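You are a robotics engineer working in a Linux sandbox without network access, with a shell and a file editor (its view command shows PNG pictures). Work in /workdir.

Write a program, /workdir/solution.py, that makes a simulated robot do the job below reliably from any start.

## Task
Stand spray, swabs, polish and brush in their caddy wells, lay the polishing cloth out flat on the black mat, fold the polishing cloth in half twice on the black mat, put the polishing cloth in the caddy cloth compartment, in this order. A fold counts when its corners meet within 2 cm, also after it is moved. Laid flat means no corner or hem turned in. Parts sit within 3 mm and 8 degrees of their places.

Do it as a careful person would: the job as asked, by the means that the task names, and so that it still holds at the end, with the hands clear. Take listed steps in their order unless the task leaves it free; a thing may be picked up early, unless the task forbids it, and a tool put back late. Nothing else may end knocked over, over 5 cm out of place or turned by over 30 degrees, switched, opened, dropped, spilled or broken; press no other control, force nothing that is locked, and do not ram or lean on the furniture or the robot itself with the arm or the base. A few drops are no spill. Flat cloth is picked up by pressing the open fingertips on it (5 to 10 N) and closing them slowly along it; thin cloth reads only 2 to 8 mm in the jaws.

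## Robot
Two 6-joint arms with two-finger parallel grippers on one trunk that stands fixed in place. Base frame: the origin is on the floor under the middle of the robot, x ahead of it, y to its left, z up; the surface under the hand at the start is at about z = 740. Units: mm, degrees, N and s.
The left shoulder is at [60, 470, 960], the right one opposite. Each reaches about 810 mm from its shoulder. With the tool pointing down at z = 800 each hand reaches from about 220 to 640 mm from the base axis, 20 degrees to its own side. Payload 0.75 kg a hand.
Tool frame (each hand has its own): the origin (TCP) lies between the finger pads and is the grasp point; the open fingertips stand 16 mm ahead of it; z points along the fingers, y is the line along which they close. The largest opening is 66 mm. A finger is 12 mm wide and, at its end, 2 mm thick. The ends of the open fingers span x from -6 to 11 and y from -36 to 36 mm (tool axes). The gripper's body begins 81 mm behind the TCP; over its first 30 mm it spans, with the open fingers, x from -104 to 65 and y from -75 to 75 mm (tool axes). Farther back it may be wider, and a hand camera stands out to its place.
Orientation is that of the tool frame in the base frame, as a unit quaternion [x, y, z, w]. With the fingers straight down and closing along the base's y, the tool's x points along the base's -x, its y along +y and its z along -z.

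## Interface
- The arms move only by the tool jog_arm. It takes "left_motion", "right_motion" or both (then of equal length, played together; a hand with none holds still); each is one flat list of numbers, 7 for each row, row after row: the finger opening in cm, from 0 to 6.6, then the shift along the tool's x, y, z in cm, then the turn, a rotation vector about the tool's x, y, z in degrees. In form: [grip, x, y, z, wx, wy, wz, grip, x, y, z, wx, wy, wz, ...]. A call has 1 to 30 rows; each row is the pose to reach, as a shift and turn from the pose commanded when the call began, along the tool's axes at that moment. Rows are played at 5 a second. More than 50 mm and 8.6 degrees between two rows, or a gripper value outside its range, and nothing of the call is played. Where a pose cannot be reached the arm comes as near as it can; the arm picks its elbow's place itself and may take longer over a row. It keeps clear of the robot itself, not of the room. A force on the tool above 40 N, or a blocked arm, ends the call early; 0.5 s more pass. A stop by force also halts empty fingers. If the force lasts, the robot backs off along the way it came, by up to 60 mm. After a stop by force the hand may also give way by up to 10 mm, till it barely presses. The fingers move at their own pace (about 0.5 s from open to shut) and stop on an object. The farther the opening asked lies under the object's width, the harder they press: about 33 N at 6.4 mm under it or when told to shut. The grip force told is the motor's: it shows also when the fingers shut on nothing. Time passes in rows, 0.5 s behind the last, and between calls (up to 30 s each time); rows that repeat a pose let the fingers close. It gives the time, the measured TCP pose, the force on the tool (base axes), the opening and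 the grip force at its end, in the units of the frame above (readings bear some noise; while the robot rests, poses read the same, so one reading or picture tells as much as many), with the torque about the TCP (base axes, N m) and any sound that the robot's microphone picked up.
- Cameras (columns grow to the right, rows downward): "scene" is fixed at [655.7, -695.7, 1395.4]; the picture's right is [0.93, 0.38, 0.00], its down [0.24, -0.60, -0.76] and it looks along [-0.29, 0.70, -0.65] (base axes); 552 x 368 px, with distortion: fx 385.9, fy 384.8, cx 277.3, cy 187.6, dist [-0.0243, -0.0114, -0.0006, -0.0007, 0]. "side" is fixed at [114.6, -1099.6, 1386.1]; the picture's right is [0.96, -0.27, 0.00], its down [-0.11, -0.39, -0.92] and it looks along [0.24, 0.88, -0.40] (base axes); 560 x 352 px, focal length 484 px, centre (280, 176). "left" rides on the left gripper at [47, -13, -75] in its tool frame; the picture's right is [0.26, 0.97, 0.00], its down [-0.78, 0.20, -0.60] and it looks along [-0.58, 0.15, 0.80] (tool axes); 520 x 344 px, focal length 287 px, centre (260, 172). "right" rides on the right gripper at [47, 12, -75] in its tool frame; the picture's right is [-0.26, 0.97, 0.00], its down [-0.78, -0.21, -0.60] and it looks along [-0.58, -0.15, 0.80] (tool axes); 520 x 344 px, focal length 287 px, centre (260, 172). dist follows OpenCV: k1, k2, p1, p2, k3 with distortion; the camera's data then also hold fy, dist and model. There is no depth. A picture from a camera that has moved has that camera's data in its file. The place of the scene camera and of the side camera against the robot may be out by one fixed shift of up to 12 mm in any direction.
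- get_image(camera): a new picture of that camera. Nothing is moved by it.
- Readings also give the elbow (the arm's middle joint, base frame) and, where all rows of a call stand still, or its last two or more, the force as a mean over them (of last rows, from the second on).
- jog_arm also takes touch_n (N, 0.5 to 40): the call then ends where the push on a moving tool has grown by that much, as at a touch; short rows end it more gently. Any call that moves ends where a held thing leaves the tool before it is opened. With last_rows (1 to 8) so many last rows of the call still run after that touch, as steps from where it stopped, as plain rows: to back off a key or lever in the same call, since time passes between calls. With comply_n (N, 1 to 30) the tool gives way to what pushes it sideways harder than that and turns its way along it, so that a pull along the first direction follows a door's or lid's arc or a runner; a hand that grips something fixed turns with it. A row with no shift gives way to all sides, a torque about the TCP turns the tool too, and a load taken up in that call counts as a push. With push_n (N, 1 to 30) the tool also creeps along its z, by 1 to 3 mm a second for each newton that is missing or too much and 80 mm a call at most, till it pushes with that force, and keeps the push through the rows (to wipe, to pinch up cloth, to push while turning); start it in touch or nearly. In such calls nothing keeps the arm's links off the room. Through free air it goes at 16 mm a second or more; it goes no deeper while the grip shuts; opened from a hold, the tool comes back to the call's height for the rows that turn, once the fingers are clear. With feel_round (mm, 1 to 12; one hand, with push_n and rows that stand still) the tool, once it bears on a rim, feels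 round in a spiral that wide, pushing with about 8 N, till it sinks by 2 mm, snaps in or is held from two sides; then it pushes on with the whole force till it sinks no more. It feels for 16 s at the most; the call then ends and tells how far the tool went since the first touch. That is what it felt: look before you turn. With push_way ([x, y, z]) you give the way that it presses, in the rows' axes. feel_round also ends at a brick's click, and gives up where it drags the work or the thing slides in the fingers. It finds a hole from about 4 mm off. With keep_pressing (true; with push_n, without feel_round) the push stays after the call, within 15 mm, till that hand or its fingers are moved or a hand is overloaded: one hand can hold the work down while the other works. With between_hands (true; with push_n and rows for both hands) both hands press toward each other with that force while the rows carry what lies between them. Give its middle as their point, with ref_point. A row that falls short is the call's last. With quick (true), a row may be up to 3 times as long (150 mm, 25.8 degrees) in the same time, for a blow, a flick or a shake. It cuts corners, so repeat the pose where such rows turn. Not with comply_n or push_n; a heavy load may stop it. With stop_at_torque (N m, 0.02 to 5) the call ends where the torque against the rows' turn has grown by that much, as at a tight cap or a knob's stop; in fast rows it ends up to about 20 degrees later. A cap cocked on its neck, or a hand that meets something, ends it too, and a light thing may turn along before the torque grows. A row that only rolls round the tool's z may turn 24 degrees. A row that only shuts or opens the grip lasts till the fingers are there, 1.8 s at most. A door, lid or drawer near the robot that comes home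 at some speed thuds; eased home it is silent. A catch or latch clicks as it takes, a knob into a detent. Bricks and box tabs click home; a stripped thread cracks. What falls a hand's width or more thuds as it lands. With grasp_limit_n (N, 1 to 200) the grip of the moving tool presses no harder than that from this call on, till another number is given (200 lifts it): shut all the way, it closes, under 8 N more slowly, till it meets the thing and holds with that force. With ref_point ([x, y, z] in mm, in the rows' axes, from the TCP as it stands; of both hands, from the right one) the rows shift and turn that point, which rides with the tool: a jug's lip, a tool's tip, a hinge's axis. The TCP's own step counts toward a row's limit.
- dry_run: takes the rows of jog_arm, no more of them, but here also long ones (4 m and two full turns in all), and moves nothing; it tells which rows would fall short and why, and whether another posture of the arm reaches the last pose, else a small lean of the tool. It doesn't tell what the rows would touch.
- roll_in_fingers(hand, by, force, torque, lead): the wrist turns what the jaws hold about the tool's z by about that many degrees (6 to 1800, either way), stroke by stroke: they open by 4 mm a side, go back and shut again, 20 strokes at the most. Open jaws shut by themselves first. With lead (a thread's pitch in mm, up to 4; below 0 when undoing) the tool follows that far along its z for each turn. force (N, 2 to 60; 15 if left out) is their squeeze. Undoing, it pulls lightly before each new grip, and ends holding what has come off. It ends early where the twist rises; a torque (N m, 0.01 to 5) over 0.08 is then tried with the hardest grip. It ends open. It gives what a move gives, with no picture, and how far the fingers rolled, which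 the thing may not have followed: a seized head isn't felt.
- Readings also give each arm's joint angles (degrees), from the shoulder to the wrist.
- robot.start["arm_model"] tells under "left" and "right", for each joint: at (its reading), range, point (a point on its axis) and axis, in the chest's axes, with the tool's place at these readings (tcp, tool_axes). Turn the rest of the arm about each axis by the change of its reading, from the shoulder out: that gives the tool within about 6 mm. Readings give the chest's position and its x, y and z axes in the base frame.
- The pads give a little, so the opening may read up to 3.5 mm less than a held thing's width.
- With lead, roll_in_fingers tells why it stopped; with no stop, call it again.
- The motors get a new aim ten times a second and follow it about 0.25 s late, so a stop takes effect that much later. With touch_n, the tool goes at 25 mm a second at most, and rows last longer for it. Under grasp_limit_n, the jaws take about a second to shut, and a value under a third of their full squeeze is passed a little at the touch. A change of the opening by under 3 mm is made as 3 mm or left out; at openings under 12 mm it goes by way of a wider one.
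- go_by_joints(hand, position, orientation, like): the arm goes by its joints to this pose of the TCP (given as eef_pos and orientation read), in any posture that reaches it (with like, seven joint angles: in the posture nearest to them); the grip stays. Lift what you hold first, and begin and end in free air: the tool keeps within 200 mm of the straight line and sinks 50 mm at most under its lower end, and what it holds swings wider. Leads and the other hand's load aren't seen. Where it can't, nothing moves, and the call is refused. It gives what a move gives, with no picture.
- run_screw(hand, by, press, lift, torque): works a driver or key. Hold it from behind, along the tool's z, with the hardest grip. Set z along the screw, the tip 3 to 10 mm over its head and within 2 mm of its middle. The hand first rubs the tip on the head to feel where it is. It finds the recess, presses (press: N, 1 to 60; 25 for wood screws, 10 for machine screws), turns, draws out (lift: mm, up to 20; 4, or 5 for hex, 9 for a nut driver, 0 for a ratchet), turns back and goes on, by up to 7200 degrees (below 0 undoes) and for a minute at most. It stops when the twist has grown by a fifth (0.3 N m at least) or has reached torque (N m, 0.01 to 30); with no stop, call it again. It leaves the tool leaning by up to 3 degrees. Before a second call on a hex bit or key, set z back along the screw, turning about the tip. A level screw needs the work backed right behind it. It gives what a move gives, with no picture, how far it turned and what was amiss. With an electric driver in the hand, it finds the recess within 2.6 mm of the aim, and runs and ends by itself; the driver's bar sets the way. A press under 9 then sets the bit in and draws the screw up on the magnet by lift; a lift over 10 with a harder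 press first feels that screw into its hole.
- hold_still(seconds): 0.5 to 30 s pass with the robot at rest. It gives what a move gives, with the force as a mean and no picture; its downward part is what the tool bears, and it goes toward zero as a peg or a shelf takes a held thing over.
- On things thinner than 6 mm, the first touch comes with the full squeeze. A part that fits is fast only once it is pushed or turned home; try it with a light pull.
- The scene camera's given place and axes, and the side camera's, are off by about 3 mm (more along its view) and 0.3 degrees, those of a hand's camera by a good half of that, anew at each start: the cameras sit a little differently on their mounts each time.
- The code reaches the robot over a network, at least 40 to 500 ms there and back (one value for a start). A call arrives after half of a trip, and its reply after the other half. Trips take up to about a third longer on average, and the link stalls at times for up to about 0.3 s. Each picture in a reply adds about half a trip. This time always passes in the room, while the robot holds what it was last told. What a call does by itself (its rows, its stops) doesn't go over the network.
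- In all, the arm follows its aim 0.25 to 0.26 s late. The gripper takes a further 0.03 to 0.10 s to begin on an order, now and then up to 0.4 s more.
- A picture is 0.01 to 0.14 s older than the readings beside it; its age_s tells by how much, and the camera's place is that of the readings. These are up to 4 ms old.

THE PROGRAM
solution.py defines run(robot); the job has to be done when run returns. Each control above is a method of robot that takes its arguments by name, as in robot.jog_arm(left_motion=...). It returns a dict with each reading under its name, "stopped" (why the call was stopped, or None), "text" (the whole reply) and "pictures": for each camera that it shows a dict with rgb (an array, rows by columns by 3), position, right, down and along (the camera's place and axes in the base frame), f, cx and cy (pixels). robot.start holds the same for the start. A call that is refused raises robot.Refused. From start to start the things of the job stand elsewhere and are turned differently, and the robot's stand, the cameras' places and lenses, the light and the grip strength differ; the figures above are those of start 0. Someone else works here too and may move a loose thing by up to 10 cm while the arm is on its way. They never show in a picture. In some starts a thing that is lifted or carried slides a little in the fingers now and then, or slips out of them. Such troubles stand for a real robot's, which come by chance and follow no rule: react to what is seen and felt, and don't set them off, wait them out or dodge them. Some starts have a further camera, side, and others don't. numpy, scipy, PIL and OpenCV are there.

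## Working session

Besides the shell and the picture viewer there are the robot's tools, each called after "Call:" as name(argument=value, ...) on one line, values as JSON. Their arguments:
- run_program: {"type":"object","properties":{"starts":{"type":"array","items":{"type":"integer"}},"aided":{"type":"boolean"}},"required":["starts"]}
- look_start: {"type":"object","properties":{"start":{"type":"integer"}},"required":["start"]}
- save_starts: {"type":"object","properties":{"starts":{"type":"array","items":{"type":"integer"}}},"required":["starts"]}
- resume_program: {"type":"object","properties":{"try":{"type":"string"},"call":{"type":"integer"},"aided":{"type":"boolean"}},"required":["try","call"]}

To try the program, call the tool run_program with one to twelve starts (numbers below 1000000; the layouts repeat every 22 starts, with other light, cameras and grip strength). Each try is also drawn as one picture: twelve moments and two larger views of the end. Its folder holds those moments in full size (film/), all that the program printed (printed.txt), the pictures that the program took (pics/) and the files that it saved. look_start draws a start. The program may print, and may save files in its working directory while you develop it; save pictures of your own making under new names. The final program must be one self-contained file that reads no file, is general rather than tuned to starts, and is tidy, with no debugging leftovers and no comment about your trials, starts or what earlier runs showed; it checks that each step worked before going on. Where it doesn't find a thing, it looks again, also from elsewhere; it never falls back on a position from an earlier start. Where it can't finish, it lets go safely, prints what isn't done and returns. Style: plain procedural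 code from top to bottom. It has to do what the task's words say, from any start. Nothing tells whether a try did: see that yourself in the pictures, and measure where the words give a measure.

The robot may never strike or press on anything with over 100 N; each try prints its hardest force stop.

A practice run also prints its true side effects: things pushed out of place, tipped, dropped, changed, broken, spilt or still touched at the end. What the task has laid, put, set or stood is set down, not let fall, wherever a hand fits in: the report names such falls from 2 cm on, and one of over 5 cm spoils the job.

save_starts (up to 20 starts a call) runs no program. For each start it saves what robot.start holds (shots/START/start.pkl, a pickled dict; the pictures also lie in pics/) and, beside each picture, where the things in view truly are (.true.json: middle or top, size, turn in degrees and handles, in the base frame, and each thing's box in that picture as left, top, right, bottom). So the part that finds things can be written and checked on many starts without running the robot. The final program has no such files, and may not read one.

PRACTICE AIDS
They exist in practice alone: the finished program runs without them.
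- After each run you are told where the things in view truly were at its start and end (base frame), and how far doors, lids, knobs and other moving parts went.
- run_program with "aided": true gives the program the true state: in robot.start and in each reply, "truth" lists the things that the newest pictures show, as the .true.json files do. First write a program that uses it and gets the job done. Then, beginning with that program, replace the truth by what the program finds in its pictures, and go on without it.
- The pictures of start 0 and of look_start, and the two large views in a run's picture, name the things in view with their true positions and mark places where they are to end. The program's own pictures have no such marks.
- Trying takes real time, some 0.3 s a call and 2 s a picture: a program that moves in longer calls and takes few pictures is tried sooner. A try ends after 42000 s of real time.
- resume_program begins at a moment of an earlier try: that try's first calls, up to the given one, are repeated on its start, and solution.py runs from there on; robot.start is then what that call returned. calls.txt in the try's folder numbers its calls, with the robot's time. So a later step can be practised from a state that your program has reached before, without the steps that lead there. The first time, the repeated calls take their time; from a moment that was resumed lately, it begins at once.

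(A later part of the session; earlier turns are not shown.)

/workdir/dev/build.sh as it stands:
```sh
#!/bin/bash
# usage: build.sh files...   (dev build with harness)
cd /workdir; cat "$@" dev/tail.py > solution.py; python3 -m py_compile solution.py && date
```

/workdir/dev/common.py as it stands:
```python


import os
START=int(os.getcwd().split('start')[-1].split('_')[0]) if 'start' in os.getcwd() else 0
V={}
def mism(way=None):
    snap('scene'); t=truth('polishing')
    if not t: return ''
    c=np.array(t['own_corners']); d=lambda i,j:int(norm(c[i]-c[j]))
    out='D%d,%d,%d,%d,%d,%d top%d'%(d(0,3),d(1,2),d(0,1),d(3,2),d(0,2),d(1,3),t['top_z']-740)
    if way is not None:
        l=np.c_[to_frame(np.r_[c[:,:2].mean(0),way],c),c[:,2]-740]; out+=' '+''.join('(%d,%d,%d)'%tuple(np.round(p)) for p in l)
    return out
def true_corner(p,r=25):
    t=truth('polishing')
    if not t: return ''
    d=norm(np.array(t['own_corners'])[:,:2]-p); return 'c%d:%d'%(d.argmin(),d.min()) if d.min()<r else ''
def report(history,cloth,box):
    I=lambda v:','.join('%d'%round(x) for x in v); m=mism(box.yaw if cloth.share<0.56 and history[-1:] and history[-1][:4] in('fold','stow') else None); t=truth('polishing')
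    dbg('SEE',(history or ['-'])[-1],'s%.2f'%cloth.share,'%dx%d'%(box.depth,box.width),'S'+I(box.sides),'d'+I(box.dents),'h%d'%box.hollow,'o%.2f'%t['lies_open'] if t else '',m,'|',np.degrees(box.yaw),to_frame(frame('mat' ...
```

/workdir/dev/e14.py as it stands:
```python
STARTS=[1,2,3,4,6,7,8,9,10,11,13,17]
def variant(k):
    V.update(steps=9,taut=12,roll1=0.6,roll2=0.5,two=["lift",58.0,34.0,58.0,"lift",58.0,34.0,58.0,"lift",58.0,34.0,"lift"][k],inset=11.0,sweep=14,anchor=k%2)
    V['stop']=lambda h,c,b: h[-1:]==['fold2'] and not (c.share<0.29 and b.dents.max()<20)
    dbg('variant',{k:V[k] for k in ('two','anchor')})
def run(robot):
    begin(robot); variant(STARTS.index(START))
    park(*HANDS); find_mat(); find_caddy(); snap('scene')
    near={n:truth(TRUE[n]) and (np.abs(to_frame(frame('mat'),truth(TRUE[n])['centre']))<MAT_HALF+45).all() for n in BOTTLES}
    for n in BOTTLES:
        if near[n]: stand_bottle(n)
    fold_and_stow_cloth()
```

```bash
cd /workdir && wc -l src/*.py dev/common.py dev/e14.py && cat dev/b.sh
```

```text
  590 src/a_core.py
  368 src/b_bottles.py
  214 src/c_hands.py
  137 src/c_see.py
  340 src/d_cloth.py
   20 dev/common.py
   12 dev/e14.py
 1681 total
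cd /workdir; dev/build.sh src/a_core.py src/b_bottles.py src/c_see.py src/c_hands.py src/d_cloth.py dev/common.py ${1:-dev/e14.py}
```

```bash
cd /workdir && cat src/a_core.py
```

```text
"""Stands four bottles in their caddy wells, then spreads, folds and stows the polishing cloth.

Lengths are in mm and angles in radians unless a name says otherwise. Poses are true poses in the
base frame: the arms' joint offsets are estimated from the edges of the mat and the caddy.
"""
from itertools import permutations, product
from types import SimpleNamespace

import cv2
import numpy as np
from scipy.ndimage import gaussian_filter1d, map_coordinates, maximum_filter1d
from scipy.spatial.transform import Rotation

HANDS = ("left", "right")
UP = np.array([0.0, 0.0, 1.0])
TABLE = 740.0
OPEN = 66.0
TIP = 16.0
SHOULDER = {"left": np.array([60.0, 470.0, 960.0]), "right": np.array([60.0, -470.0, 960.0])}
UPPER_ARM = np.array([59.55, 0.0, 300.0])
FOREARM = 300.0
WRIST_TO_TCP = 200.0
REACH = 588.0
TRUNK_FRONT, TRUNK_SIDE, TRUNK_TOP = 226.0, 300.0, 1045.0
HAND_CAMERA = {"left": (np.array([47.0, -13.0, -75.0]), np.array([-0.577, 0.154, 0.802])),
               "right": (np.array([47.0, 13.0, -75.0]), np.array([-0.577, -0.154, 0.802]))}

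MAT_HALF = np.array([235.0, 198.0])
CADDY_HALF = np.array([102.0, 142.0])
CADDY_TOP = TABLE + 26.0
CADDY_FLOOR = TABLE + 4.0
COMPARTMENT = np.array([0.0, -40.0])
# x, y and radius of each well in the caddy's frame
WELLS = {"spray": (73.5, 99.4, 16.35), "swabs": (23.5, 99.4, 13.45),
         "polish": (-24.3, 99.4, 12.5), "brush": (-69.15, 99.4, 9.5)}

# Layout of the estimated state: per hand six joint offsets and the camera's turn and shift,
# the scene camera's turn and shift, and x, y and yaw of the mat and of the caddy.
SLOT = {"left": slice(0, 12), "right": slice(12, 24), "scene": slice(24, 30),
        "mat": slice(30, 33), "caddy": slice(33, 36)}
HAND_SIGMA = np.r_[[0.017] * 3, [0.045] * 3, [0.003] * 3, [1.5] * 3]
STATE_SIGMA = np.r_[HAND_SIGMA, HAND_SIGMA, [0.006] * 3, [7.0] * 3, [15.0, 15.0, 0.04] * 2]
JOINT_PLAY = 0.002

S = SimpleNamespace()


class Unfinished(Exception):
    """A step could not be done."""


# ---------------------------------------------------------------- geometry

def rot(vector):
    return Rotation.from_rotvec(vector).as_matrix()


def rotvec(matrix):
    return Rotation.from_matrix(matrix).as_rotvec()


def rz(a):
    return np.array([[np.cos(a), -np.sin(a), 0], [np.sin(a), np.cos(a), 0], [0, 0, 1]])


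def ry(a):
    return np.array([[np.cos(a), 0, np.sin(a)], [0, 1, 0], [-np.sin(a), 0, np.cos(a)]])


def norm(v):
    return np.linalg.norm(v, axis=-1)


def unit(v):
    return v / (norm(v)[..., None] + 1e-9)


def heading(v):
    return np.arctan2(v[1], v[0])


def direction(a):
    return np.array([np.cos(a), np.sin(a)])


def wrap(a):
    return (a + np.pi) % (2 * np.pi) - np.pi


def ramp(value, low, high):
    return np.clip((value - low) / (high - low), 0, 1)


def at(xy, z):
    xy = np.asarray(xy, float)[..., :2]
    return np.concatenate([xy, np.broadcast_to(z, xy.shape[:-1])[..., None]], -1)


def from_frame(frame, xy):
    return np.asarray(xy, float) @ rz(frame[2])[:2, :2].T + frame[:2]


def to_frame(frame, xy):
    return (np.asarray(xy, float)[..., :2] - frame[:2]) @ rz(frame[2])[:2, :2]


def frame(body):
    return S.x[SLOT[body]]


def tool_axes(yaw, lean=0.0):
    """Fingers down, leaning towards the heading yaw and closing level, across that heading."""
    return rz(yaw) @ ry(np.pi - lean)


def leaning(hand, point, yaw, lean):
    """Fingers closing across the heading yaw, then leaning away from the shoulder."""
    outward = heading(point - SHOULDER[hand])
    return rot(lean * np.array([np.sin(outward), -np.cos(outward), 0])) @ tool_axes(yaw)


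def forward(hand, q):
    upper = rz(q[0]) @ ry(q[1])
    lower = upper @ ry(q[2])
    axes = lower @ rz(q[3]) @ ry(q[4]) @ rz(q[5])
    return SHOULDER[hand] + upper @ UPPER_ARM + FOREARM * lower[:, 2] + WRIST_TO_TCP * axes[:, 2], axes


def inverse(hand, p, axes):
    wrist = p - WRIST_TO_TCP * axes[:, 2] - SHOULDER[hand]
    a, b, d = norm(UPPER_ARM), FOREARM, norm(wrist)
    slope = np.arctan2(norm(wrist[:2]), wrist[2])
    upper = slope - np.arccos(np.clip((a * a + d * d - b * b) / (2 * a * d), -1, 1))
    lower = slope + np.arccos(np.clip((b * b + d * d - a * a) / (2 * b * d), -1, 1))
    shoulder = upper - np.arctan2(UPPER_ARM[0], UPPER_ARM[2])
    rest = (rz(heading(wrist)) @ ry(lower)).T @ axes
    roll = wrap(2 * heading(rest[:, 2])) / 2
    rest = rz(-roll) @ rest
    return np.array([heading(wrist), shoulder, lower - shoulder, roll,
                     np.arctan2(rest[0, 2], rest[2, 2]), np.arctan2(rest[1, 0], rest[1, 1])])


def reachable(hand, p, axes):
    """The pose lies well inside the arm's range and away from the stretched wrist."""
    if not 190 < norm(p - WRIST_TO_TCP * axes[:, 2] - SHOULDER[hand]) < REACH:
        return False
    q = np.degrees(inverse(hand, p, axes))
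    p, axes = as_read(hand, p, axes)
    x, y, z = p - WRIST_TO_TCP * axes[:, 2]
    at_trunk = x < TRUNK_FRONT and abs(y) < TRUNK_SIDE and z < TRUNK_TOP
    return not at_trunk and q[1] < 66 and 10 < q[4] < 118 and abs(q[3]) < 70 and abs(q[5]) < 160


def offset_pose(hand, q, offsets, p, axes):
    """Carries a pose that rides on the hand along with a change of the joint angles q."""
    (p0, axes0), (p1, axes1) = forward(hand, q), forward(hand, q + offsets)
    turn = axes1 @ axes0.T
    return p1 + turn @ (p - p0), turn @ axes


# ---------------------------------------------------------------- moving the arms

def joints(hand):
    q = np.radians(S.reading[hand + "_joint angles"])[[0, 1, 3, 4, 5, 6]]
    return q * [-1, 1, 1, -1, 1, -1] if hand == "left" else q


def pose(hand):
    """Where the tool truly is."""
    axes = Rotation.from_quat(S.reading[hand + "_orientation"]).as_matrix()
    return offset_pose(hand, joints(hand), S.x[SLOT[hand]][:6], np.array(S.reading[hand + "_eef_pos"]), axes)


def as_read(hand, p, axes):
    return offset_pose(hand, inverse(hand, p, axes), -S.x[SLOT[hand]][:6], p, axes)


def aim(hand):
    """The true pose that the present command stands for."""
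    p, axes = S.command[hand]
    return offset_pose(hand, inverse(hand, p, axes), S.x[SLOT[hand]][:6], p, axes)


def rebase(hand, gain=1.0, turn_gain=0.0):
    """Takes a share of the tool's lag behind its command into the following moves."""
    p, axes = S.command[hand]
    read_axes = Rotation.from_quat(S.reading[hand + "_orientation"]).as_matrix()
    S.command[hand] = (p + gain * (np.array(S.reading[hand + "_eef_pos"]) - p),
                       rot(turn_gain * rotvec(read_axes @ axes.T)) @ axes)


def grip_width(hand):
    return S.reading[hand + "_grip_width"]


def play(rows, **options):
    """Plays rows of (position, axes, opening) for each hand; returns why it stopped, or None."""
    for first in range(0, max(map(len, rows.values())), 30):
        motions, last = {}, {}
        for hand, poses in rows.items():
            p0, axes0 = S.command[hand]
            motion = []
            for p, axes, opening in poses[first:first + 30]:
                p, axes = as_read(hand, p, axes)
                motion += [opening / 10, *(axes0.T @ (p - p0) / 10), *np.degrees(rotvec(axes0.T @ axes))]
                last[hand] = (p, axes), opening
            motions[hand + "_motion"] = [float(v) for v in motion]
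        S.reading = S.robot.jog_arm(**motions, **options)
        for hand in rows:
            S.command[hand], S.opening[hand] = last[hand]
            if S.reading["stopped"]:
                rebase(hand, 1.0, 1.0)
        if S.reading["stopped"]:
            return S.reading["stopped"]
    return None


def move(paths, speed=200.0, openings=None, **options):
    """Moves one or both hands in step along straight lines through lists of (position, axes)."""
    rows = {hand: [] for hand in paths}
    now = {hand: aim(hand) for hand in paths}
    for goals in zip(*paths.values()):
        goals = dict(zip(paths, goals))
        turns = {hand: rotvec(goals[hand][1] @ now[hand][1].T) for hand in paths}
        count = max(max(norm(goals[hand][0] - now[hand][0]) / (speed / 5), norm(turns[hand]) / 0.125)
                    for hand in paths)
        for hand, (p, axes) in now.items():
            opening = float((openings or {}).get(hand, S.opening[hand]))
            for s in np.linspace(0, 1, int(count) + 2)[1:]:
                rows[hand].append((p + s * (goals[hand][0] - p), rot(s * turns[hand]) @ axes, opening))
        now = goals
    return play(rows, **options)


def go(hand, p, axes=None, speed=200.0, opening=None, **options):
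    axes = aim(hand)[1] if axes is None else axes
    openings = None if opening is None else {hand: opening}
    return move({hand: [(np.asarray(p, float), axes)]}, speed, openings, **options)


def settle(goals, tolerance=1.5, tries=4):
    """Works off the joints' friction until each hand is at its (position, axes)."""
    for _ in range(tries):
        if all(norm(pose(hand)[0] - goal[0]) < tolerance for hand, goal in goals.items()):
            break
        for hand in goals:
            rebase(hand, 0.85, 0.5)
        move({hand: [goal] for hand, goal in goals.items()})


def set_grip(hand, opening, rows=3, **options):
    play({hand: [(*aim(hand), opening)] * rows}, **options)


def travel(hand, p, axes, clear, speed=200.0, opening=None):
    """Goes to a pose by way of the height clear."""
    p0, axes0 = aim(hand)
    path = [(at(p0, clear), axes0)] if p0[2] < clear - 5 else []
    path += [(at(p, clear), axes)] if p[2] < clear - 5 else []
    stopped = move({hand: path + [(p, axes)]}, speed, None if opening is None else {hand: opening})
    if not stopped:
        rebase(hand, 0.4, 0.3)
    return stopped


def park(*hands):
    """Takes the empty hands back to their own sides, high above the table, and opens them."""
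    paths = {}
    for hand in hands:
        p, axes = aim(hand)
        side = np.sign(SHOULDER[hand][1])
        inward = at(unit(SHOULDER[hand][:2] - p[:2]), 0) * 25 * (norm(SHOULDER[hand][:2] - p[:2]) > 500)
        paths[hand] = [(at(p + inward, max(p[2], TABLE + 160)), axes),
                       (np.array([330.0, side * 340, TABLE + 290]), tool_axes(-side * 0.45))]
    move(paths, openings={hand: OPEN for hand in hands})


# ---------------------------------------------------------------- cameras

def finger_free(hand, opening, shape):
    """The pixels of a hand camera that its fingers do not cover."""
    a = np.array([263 - 1.45 * opening, 107 - 0.36 * opening])
    b = np.array([263 + 1.40 * opening, 107 + 0.35 * opening])
    shut = OPEN - opening
    fingers = [[a + [8, -8], [0, np.interp(opening, [40, 66], [104, 84])], [0, 344],
                [56 + 2.9 * shut, 344], a + [9, 30]],
               [b + [0, -9], [520, 208 - 0.27 * shut], [520, 344], [371 - 1.9 * shut, 344], b + [-19, 20]]]
    free = np.ones(shape, np.float32)
    for outline in fingers:
        cv2.fillPoly(free, [np.round(outline).astype(np.int32)], 0)
    return free if hand == "left" else np.ascontiguousarray(free[:, ::-1])


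def make_view(name, picture):
    rgb = (picture["rgb"] * S.balance[name]).astype(np.float32)
    mean = rgb.mean(2) + 10
    view = SimpleNamespace(
        name=name, raw=picture["rgb"], rgb=rgb, light=mean, colourful=(rgb.max(2) - rgb.min(2)) / mean,
        warm=(rgb[..., 0] - rgb[..., 2]) / mean, free=np.ones(mean.shape, np.float32),
        f=np.array([picture["f"], picture.get("fy", picture["f"])]),
        centre=np.array([picture["cx"], picture["cy"]]) - 0.5, dist=picture.get("dist", np.zeros(5)),
        given=(np.array(picture["position"], float), Rotation.from_matrix(
            np.array([picture["right"], picture["down"], picture["along"]]).T).as_matrix()))
    if name in HANDS:
        view.q = joints(name)
        view.free = finger_free(name, grip_width(name), mean.shape)
    view.p, view.axes = camera_pose(view, S.x)
    return view


def camera_pose(view, x, play_in_joints=0.0):
    own = x[SLOT[view.name]]
    p, axes = view.given
    p, axes = p + axes @ own[-3:], axes @ rot(own[-6:-3])
    return offset_pose(view.name, view.q, own[:6] + play_in_joints, p, axes) if view.name in HANDS else (p, axes)


def project(view, points, camera=None):
    p, axes = camera or (view.p, view.axes)
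    local = (points - p) @ axes
    depth = np.maximum(local[..., 2], 1.0)
    x, y = local[..., 0] / depth, local[..., 1] / depth
    k1, k2, p1, p2, k3 = view.dist
    r = np.minimum(x * x + y * y, 1.5)
    radial = 1 + r * (k1 + r * (k2 + r * k3))
    return np.stack([x * radial + 2 * p1 * x * y + p2 * (r + 2 * x * x),
                     y * radial + p1 * (r + 2 * y * y) + 2 * p2 * x * y], -1) * view.f + view.centre


def sample(image, pixels, order=1):
    return map_coordinates(image, [pixels[..., 1], pixels[..., 0]], order=order, mode="constant")


def table_grid(centre, half, step):
    xs, ys = (np.arange(c - h, c + h + step / 2, step) for c, h in zip(centre, half))
    return np.stack(np.meshgrid(xs, ys, indexing="ij"), -1)


def view_pose(hand, target, distance, yaw=None, row=0.0):
    """The steepest reachable pose whose camera sees the target from this distance.

    row turns the line of sight from the picture's middle towards its top (radians).
    """
    place, along = HAND_CAMERA[hand]
    sight = place + distance * unit(along + row * np.array([0.78, 1.3 * -along[1], 0.6]))
    yaw = heading(target - SHOULDER[hand]) if yaw is None else yaw
    for lean in np.radians(np.arange(-24, 40, 4)):
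        axes = leaning(hand, target, yaw, lean)
        if reachable(hand, target - axes @ sight, axes):
            return target - axes @ sight, axes
    return None


# ---------------------------------------------------------------- mat, caddy and self-calibration

def outline(half, step):
    """Points on a rectangle's sides, with their outward normals."""
    points, normals = [], []
    for normal in np.array([[1.0, 0], [-1, 0], [0, 1], [0, -1]]):
        length = half @ np.abs(normal[::-1])
        for s in np.linspace(6 - length, length - 6, int(2 * length / step)):
            points.append(normal * half + s * normal[::-1])
            normals.append(normal)
    return np.array(points), np.array(normals)


def landmarks(view):
    """Edge points of mat, caddy and wells: rows of x, y, normal, z and kind (0 mat, 1 caddy, 2 well)."""
    points, normals = outline(MAT_HALF + 0.3, 10)
    rows = [np.c_[points, normals, np.full(len(points), TABLE), np.zeros(len(points))]]
    points, normals = outline(CADDY_HALF - 0.4, 7)
    wall_seen = ((to_frame(frame("caddy"), view.p) - points) * normals).sum(1) > 0
    rows.append(np.c_[points, normals, np.where(wall_seen, TABLE, CADDY_TOP), np.ones(len(points))])
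    normals = direction(np.arange(24) * np.pi / 12).T
    for name, (x, y, radius) in WELLS.items():
        if name not in S.filled:
            rows.append(np.c_[[x, y] + radius * normals, normals, np.full(24, CADDY_TOP), np.full(24, 2)])
    return np.vstack(rows if S.caddy_known else rows[:1])


def landmark_points(marks, x, shift=0.0):
    xy = marks[:, :2] + shift
    return at(np.where(marks[:, 5:] == 0, from_frame(x[SLOT["mat"]], xy), from_frame(x[SLOT["caddy"]], xy)),
              marks[:, 4])


def landmark_pixels(view, marks, x, camera):
    """The landmarks' pixels and their outward normals in the picture."""
    pixels = project(view, landmark_points(marks, x), camera)
    along = project(view, landmark_points(marks, x, marks[:, [3, 2]] * [-1, 1]), camera) - pixels
    return pixels, unit(along[:, ::-1] * [-1, 1])


def strongest_step(profiles, allowed, offsets, least):
    """Sub-pixel place of the best rising step in each profile (sampled at half pixels)."""
    rise = np.where(allowed, profiles[:, 8:-4] - profiles[:, 4:-8], 0)
    offsets = offsets[6:-6]
    peak = (rise >= np.roll(rise, 1, 1)) & (rise >= np.roll(rise, -1, 1))
    score = peak * np.minimum(rise, 3 * least + 0.2 * rise) * (1 - 0.5 * (offsets / offsets[-1]) ** 2)
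    best = score[:, 1:-1].argmax(1) + 1
    rows = np.arange(len(rise))
    a, b, c = rise[rows, best - 1], rise[rows, best], rise[rows, best + 1]
    found = (score[rows, best] > least) & (a > 0) & (c > 0)
    return found, offsets[best] + 0.5 * np.clip((a - c) / (2 * (a - 2 * b + c) - 1e-6), -0.5, 0.5)


def measure_landmarks(view, marks, x, camera, span):
    """Searches across each edge; returns which could be seen, which were found, and where."""
    pixels, normals = landmark_pixels(view, marks, x, camera)
    offsets = np.arange(-span - 3, span + 3.1, 0.5)
    lines = pixels[:, None] + normals[:, None] * offsets[:, None]
    kind = marks[:, 5:]
    red, light = sample(view.rgb[..., 0], lines), sample(view.light, lines)
    profiles = np.where(kind == 0, red, np.where(kind == 1, red - sample(view.rgb[..., 2], lines), 2 * light))
    free, grey = sample(view.free, lines) > 0.99, sample(view.colourful, lines) < 0.35
    outside = np.where(kind == 2, grey[:, 12:] & (light[:, 12:] < 190), sample(view.warm, lines)[:, 10:-2] > 0.15)
    found, shift = strongest_step(profiles, free[:, :-12] & free[:, 12:] & grey[:, :-12] & outside, offsets, 15)
    return free.all(1), found, pixels + normals * shift[:, None], normals


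def jacobian(function, x, steps):
    base = function(x)
    return base, np.array([(function(x + step) - base) / step.sum() for step in np.diag(steps)]).T


def robust_fit(residual, x, prior, covariance, noise, outlier, rounds=3):
    """Gauss-Newton fit with a Gaussian prior; returns the estimate and its covariance."""
    information = np.linalg.inv(covariance)
    steps = 0.01 * np.sqrt(np.diag(covariance))
    for _ in range(rounds):
        r, slope = jacobian(residual, x, steps)
        weighted = slope.T / (1 + (r / outlier) ** 2) / noise ** 2
        hessian = weighted @ slope + information
        x = x - np.linalg.solve(hessian, weighted @ r + information @ (x - prior))
    return x, np.linalg.inv(hessian)


def coarse_turn(view, marks):
    """The turn of a hand camera that best lays the landmarks on the picture's edges."""
    pixels, normals = landmark_pixels(view, marks, S.x, None)
    near = (np.abs(pixels - view.centre) < view.centre + 60).all(1) & (marks[:, 5] < 2)
    points, normals = landmark_points(marks, S.x)[near][::2], normals[near][::2]
    pivot = forward(view.name, view.q)[0]
    steps = np.radians(np.arange(-9, 9.1, 1.0))
    turns = np.stack(np.meshgrid(steps, steps, steps), -1).reshape(-1, 3)
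    pixels = project(view, (points - pivot) @ rot(turns) + pivot)
    colour = cv2.GaussianBlur(np.clip(view.warm, 0.1, 0.4) / 0.3, (0, 0), 2)
    grey = cv2.GaussianBlur((view.colourful < 0.3).astype(np.float32), (0, 0), 2)
    inner, outer = pixels - 3 * normals, pixels + 3 * normals
    fit = (sample(colour, outer, 0) - sample(colour, inner, 0)) * sample(grey, inner, 0) - 0.1
    score = (fit * sample(view.free, inner, 0) * sample(view.free, outer, 0)).sum(1) - 10 * norm(turns)
    turn = rot(turns[score.argmax()])
    return pivot + turn @ (view.p - pivot), turn @ view.axes


def calibrate(view):
    """Refines the state and the view's pose from the edges in it; notes which share of them fits."""
    marks = landmarks(view)
    size = len(S.x)
    prior = np.r_[S.x, np.zeros(6)]
    covariance = np.diag(np.r_[np.zeros(size), np.full(6, JOINT_PLAY ** 2)])
    covariance[:size, :size] = S.covariance
    camera, spans = (view.p, view.axes), (7, 4, 2.5)
    if view.name not in S.calibrated:
        camera, spans = coarse_turn(view, marks) if view.name in HANDS else camera, (12, 7, 4, 2.5)
    x = prior
    for span in spans:
        seen, found, pixels, normals = measure_landmarks(view, marks, x, camera, span)

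        def residual(v):
            predicted = project(view, landmark_points(marks[found], v), camera_pose(view, v, v[size:]))
            return ((predicted - pixels[found]) * normals[found]).sum(1)

        if span == 12:
            x, _ = robust_fit(residual, x, prior, covariance, 4.0, 100.0, 2)
        x, fitted = robust_fit(residual, x, prior, covariance, span / 3, span / 5)
        camera = camera_pose(view, x, x[size:])
    good = found.copy()
    good[found] = np.abs(residual(x)) < 1.0
    view.hits = [int((good & (marks[:, 5] == kind)).sum()) for kind in range(3)]
    view.expected = [int((seen & (marks[:, 5] == kind)).sum()) for kind in range(3)]
    view.surprise = (x - prior) @ np.linalg.solve(covariance, x - prior)
    view.fits = good.sum() >= max(15, 0.3 * seen.sum()) and view.surprise < 60
    if not view.fits and sum(view.expected) > 20: dbg("cal", view.name, view.hits, view.expected, view.surprise, view.fits)
    if view.fits:
        S.x, S.covariance = x[:size], fitted[:size, :size]
        view.p, view.axes = camera
        S.calibrated.add(view.name)
        if not S.caddy_known:
            balance_white(view)
    return view


def balance_white(view):
    """Takes the mat's grey as the camera's neutral colour."""
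    pixels = project(view, at(from_frame(frame("mat"), table_grid((0, 0), MAT_HALF - 15, 10)), TABLE))
    pixels = pixels[(sample(view.free, pixels) > 0.99) & (sample(view.colourful, pixels) < 0.35)]
    if len(pixels) > 50:
        grey = np.array([np.median(sample(view.rgb[..., k], pixels)) for k in range(3)])
        S.balance[view.name] = S.balance[view.name] * grey.mean() / grey


def snap(name):
    return make_view(name, S.robot.get_image(camera=name)["pictures"][name])


def look(name):
    return calibrate(snap(name))


def search_body(views, body):
    """Finds the mat or the caddy as a grey rectangle in coloured surroundings; returns pose and score."""
    step = 4.0
    grid = table_grid((500, 50), (480, 640), step)
    half, z = (MAT_HALF, TABLE) if body == "mat" else (CADDY_HALF, CADDY_TOP - 10)
    total = sum(sample(view.free * np.clip((view.colourful - 0.3) / 0.1, -1, 1), project(view, at(grid, z)))
                for view in views)
    colour = np.clip(total, -1, 1).astype(np.float32)
    offsets = table_grid((0, 0), [step * int(norm(half) / step + 8)] * 2, step)
    best = (-np.inf, None)
    for yaw in np.radians(np.arange(-30, 31, 2)):
        beyond = (np.abs(to_frame(np.array([0, 0, yaw]), offsets)) - half).max(-1)
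        kernel = 1.0 * ((beyond > 0) & (beyond < 16)) - 1.0 * ((beyond < 0) & (beyond > -16)) - 0.05 * (beyond < 0)
        score = cv2.filter2D(colour, -1, (kernel / np.abs(kernel).sum()).astype(np.float32),
                             borderType=cv2.BORDER_CONSTANT)
        i, j = np.unravel_index(score.argmax(), score.shape)
        if score[i, j] > best[0]:
            best = (score[i, j], np.r_[grid[i, j], yaw])
    return best[1], best[0]


def loosen(body, place, yaw):
    """Widens the uncertainty of a body that may have moved."""
    S.covariance[SLOT[body], SLOT[body]] += np.diag(np.array([place, place, yaw]) ** 2)


def snap_at(hand, target, distance, yaw=None, row=0.0):
    """Takes a hand's camera to where it sees the target, or a place nearer to its shoulder."""
    inward = at(unit(SHOULDER[hand][:2] - target[:2]), 0)
    for shift in (0, 40, -40, 80, -80, 120, 160, 200, 260):
        goal = view_pose(hand, target + shift * inward, distance, yaw, row)
        if goal:
            travel(hand, *goal, clear=TABLE + 170)
            break
    return snap(hand)


def find_mat():
    """Finds the mat, and calibrates the cameras on its corners."""
    views = [snap("scene")]
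    for attempt in range(2):
        S.x[SLOT["mat"]] = search_body(views, "mat")[0]
        if calibrate(views[0]).fits:
            break
        views = [snap("scene")] + [snap_at(hand, at((450, SHOULDER[hand][1] / 5), TABLE), 420) for hand in HANDS]
        park(*HANDS)
    for hand in HANDS:
        side = np.sign(SHOULDER[hand][1])
        for xy, distance, turn in (((-170, 150), 330, 0.0), ((130, 150), 400, 0.5), ((-170, 150), 260, -0.7)):
            target = at(from_frame(frame("mat"), np.multiply(xy, [1, side])), TABLE)
            calibrate(snap_at(hand, target, distance, heading(target - SHOULDER[hand]) + side * turn))
        park(hand)
        if hand not in S.calibrated:
            raise Unfinished("the black mat was not found")


def find_caddy():
    """Finds the caddy beside the mat from three places above it."""
    S.caddy_known = False
    for distance in (380, 440):
        views = [snap_at("left", at(from_frame(frame("mat"), xy), TABLE), distance, row=row)
                 for xy, row in (((-60, 260), 0.1), ((60, 350), 0.25), ((-40, 430), 0.1))]
        S.x[SLOT["caddy"]], score = search_body(views, "caddy")
        S.covariance[SLOT["caddy"]] = S.covariance[:, SLOT["caddy"]] = 0
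        loosen("caddy", 8, 0.04)
        S.caddy_known = True
        dbg("caddy", frame("caddy"), score, truth("disc") and truth("disc")["centre"])
        if sum(calibrate(view).hits[1] for view in views) > 50:
            return
        S.caddy_known = False
    raise Unfinished("the caddy was not found")


def begin(robot):
    S.robot, S.reading = robot, robot.start
    S.x, S.covariance = np.zeros(len(STATE_SIGMA)), np.diag(STATE_SIGMA ** 2)
    S.command = {hand: pose(hand) for hand in HANDS}
    S.opening = {hand: OPEN for hand in HANDS}
    S.balance = {name: np.ones(3) for name in (*HANDS, "scene")}
    S.calibrated, S.filled, S.bottles, S.caddy_known = set(), set(), {}, False
```

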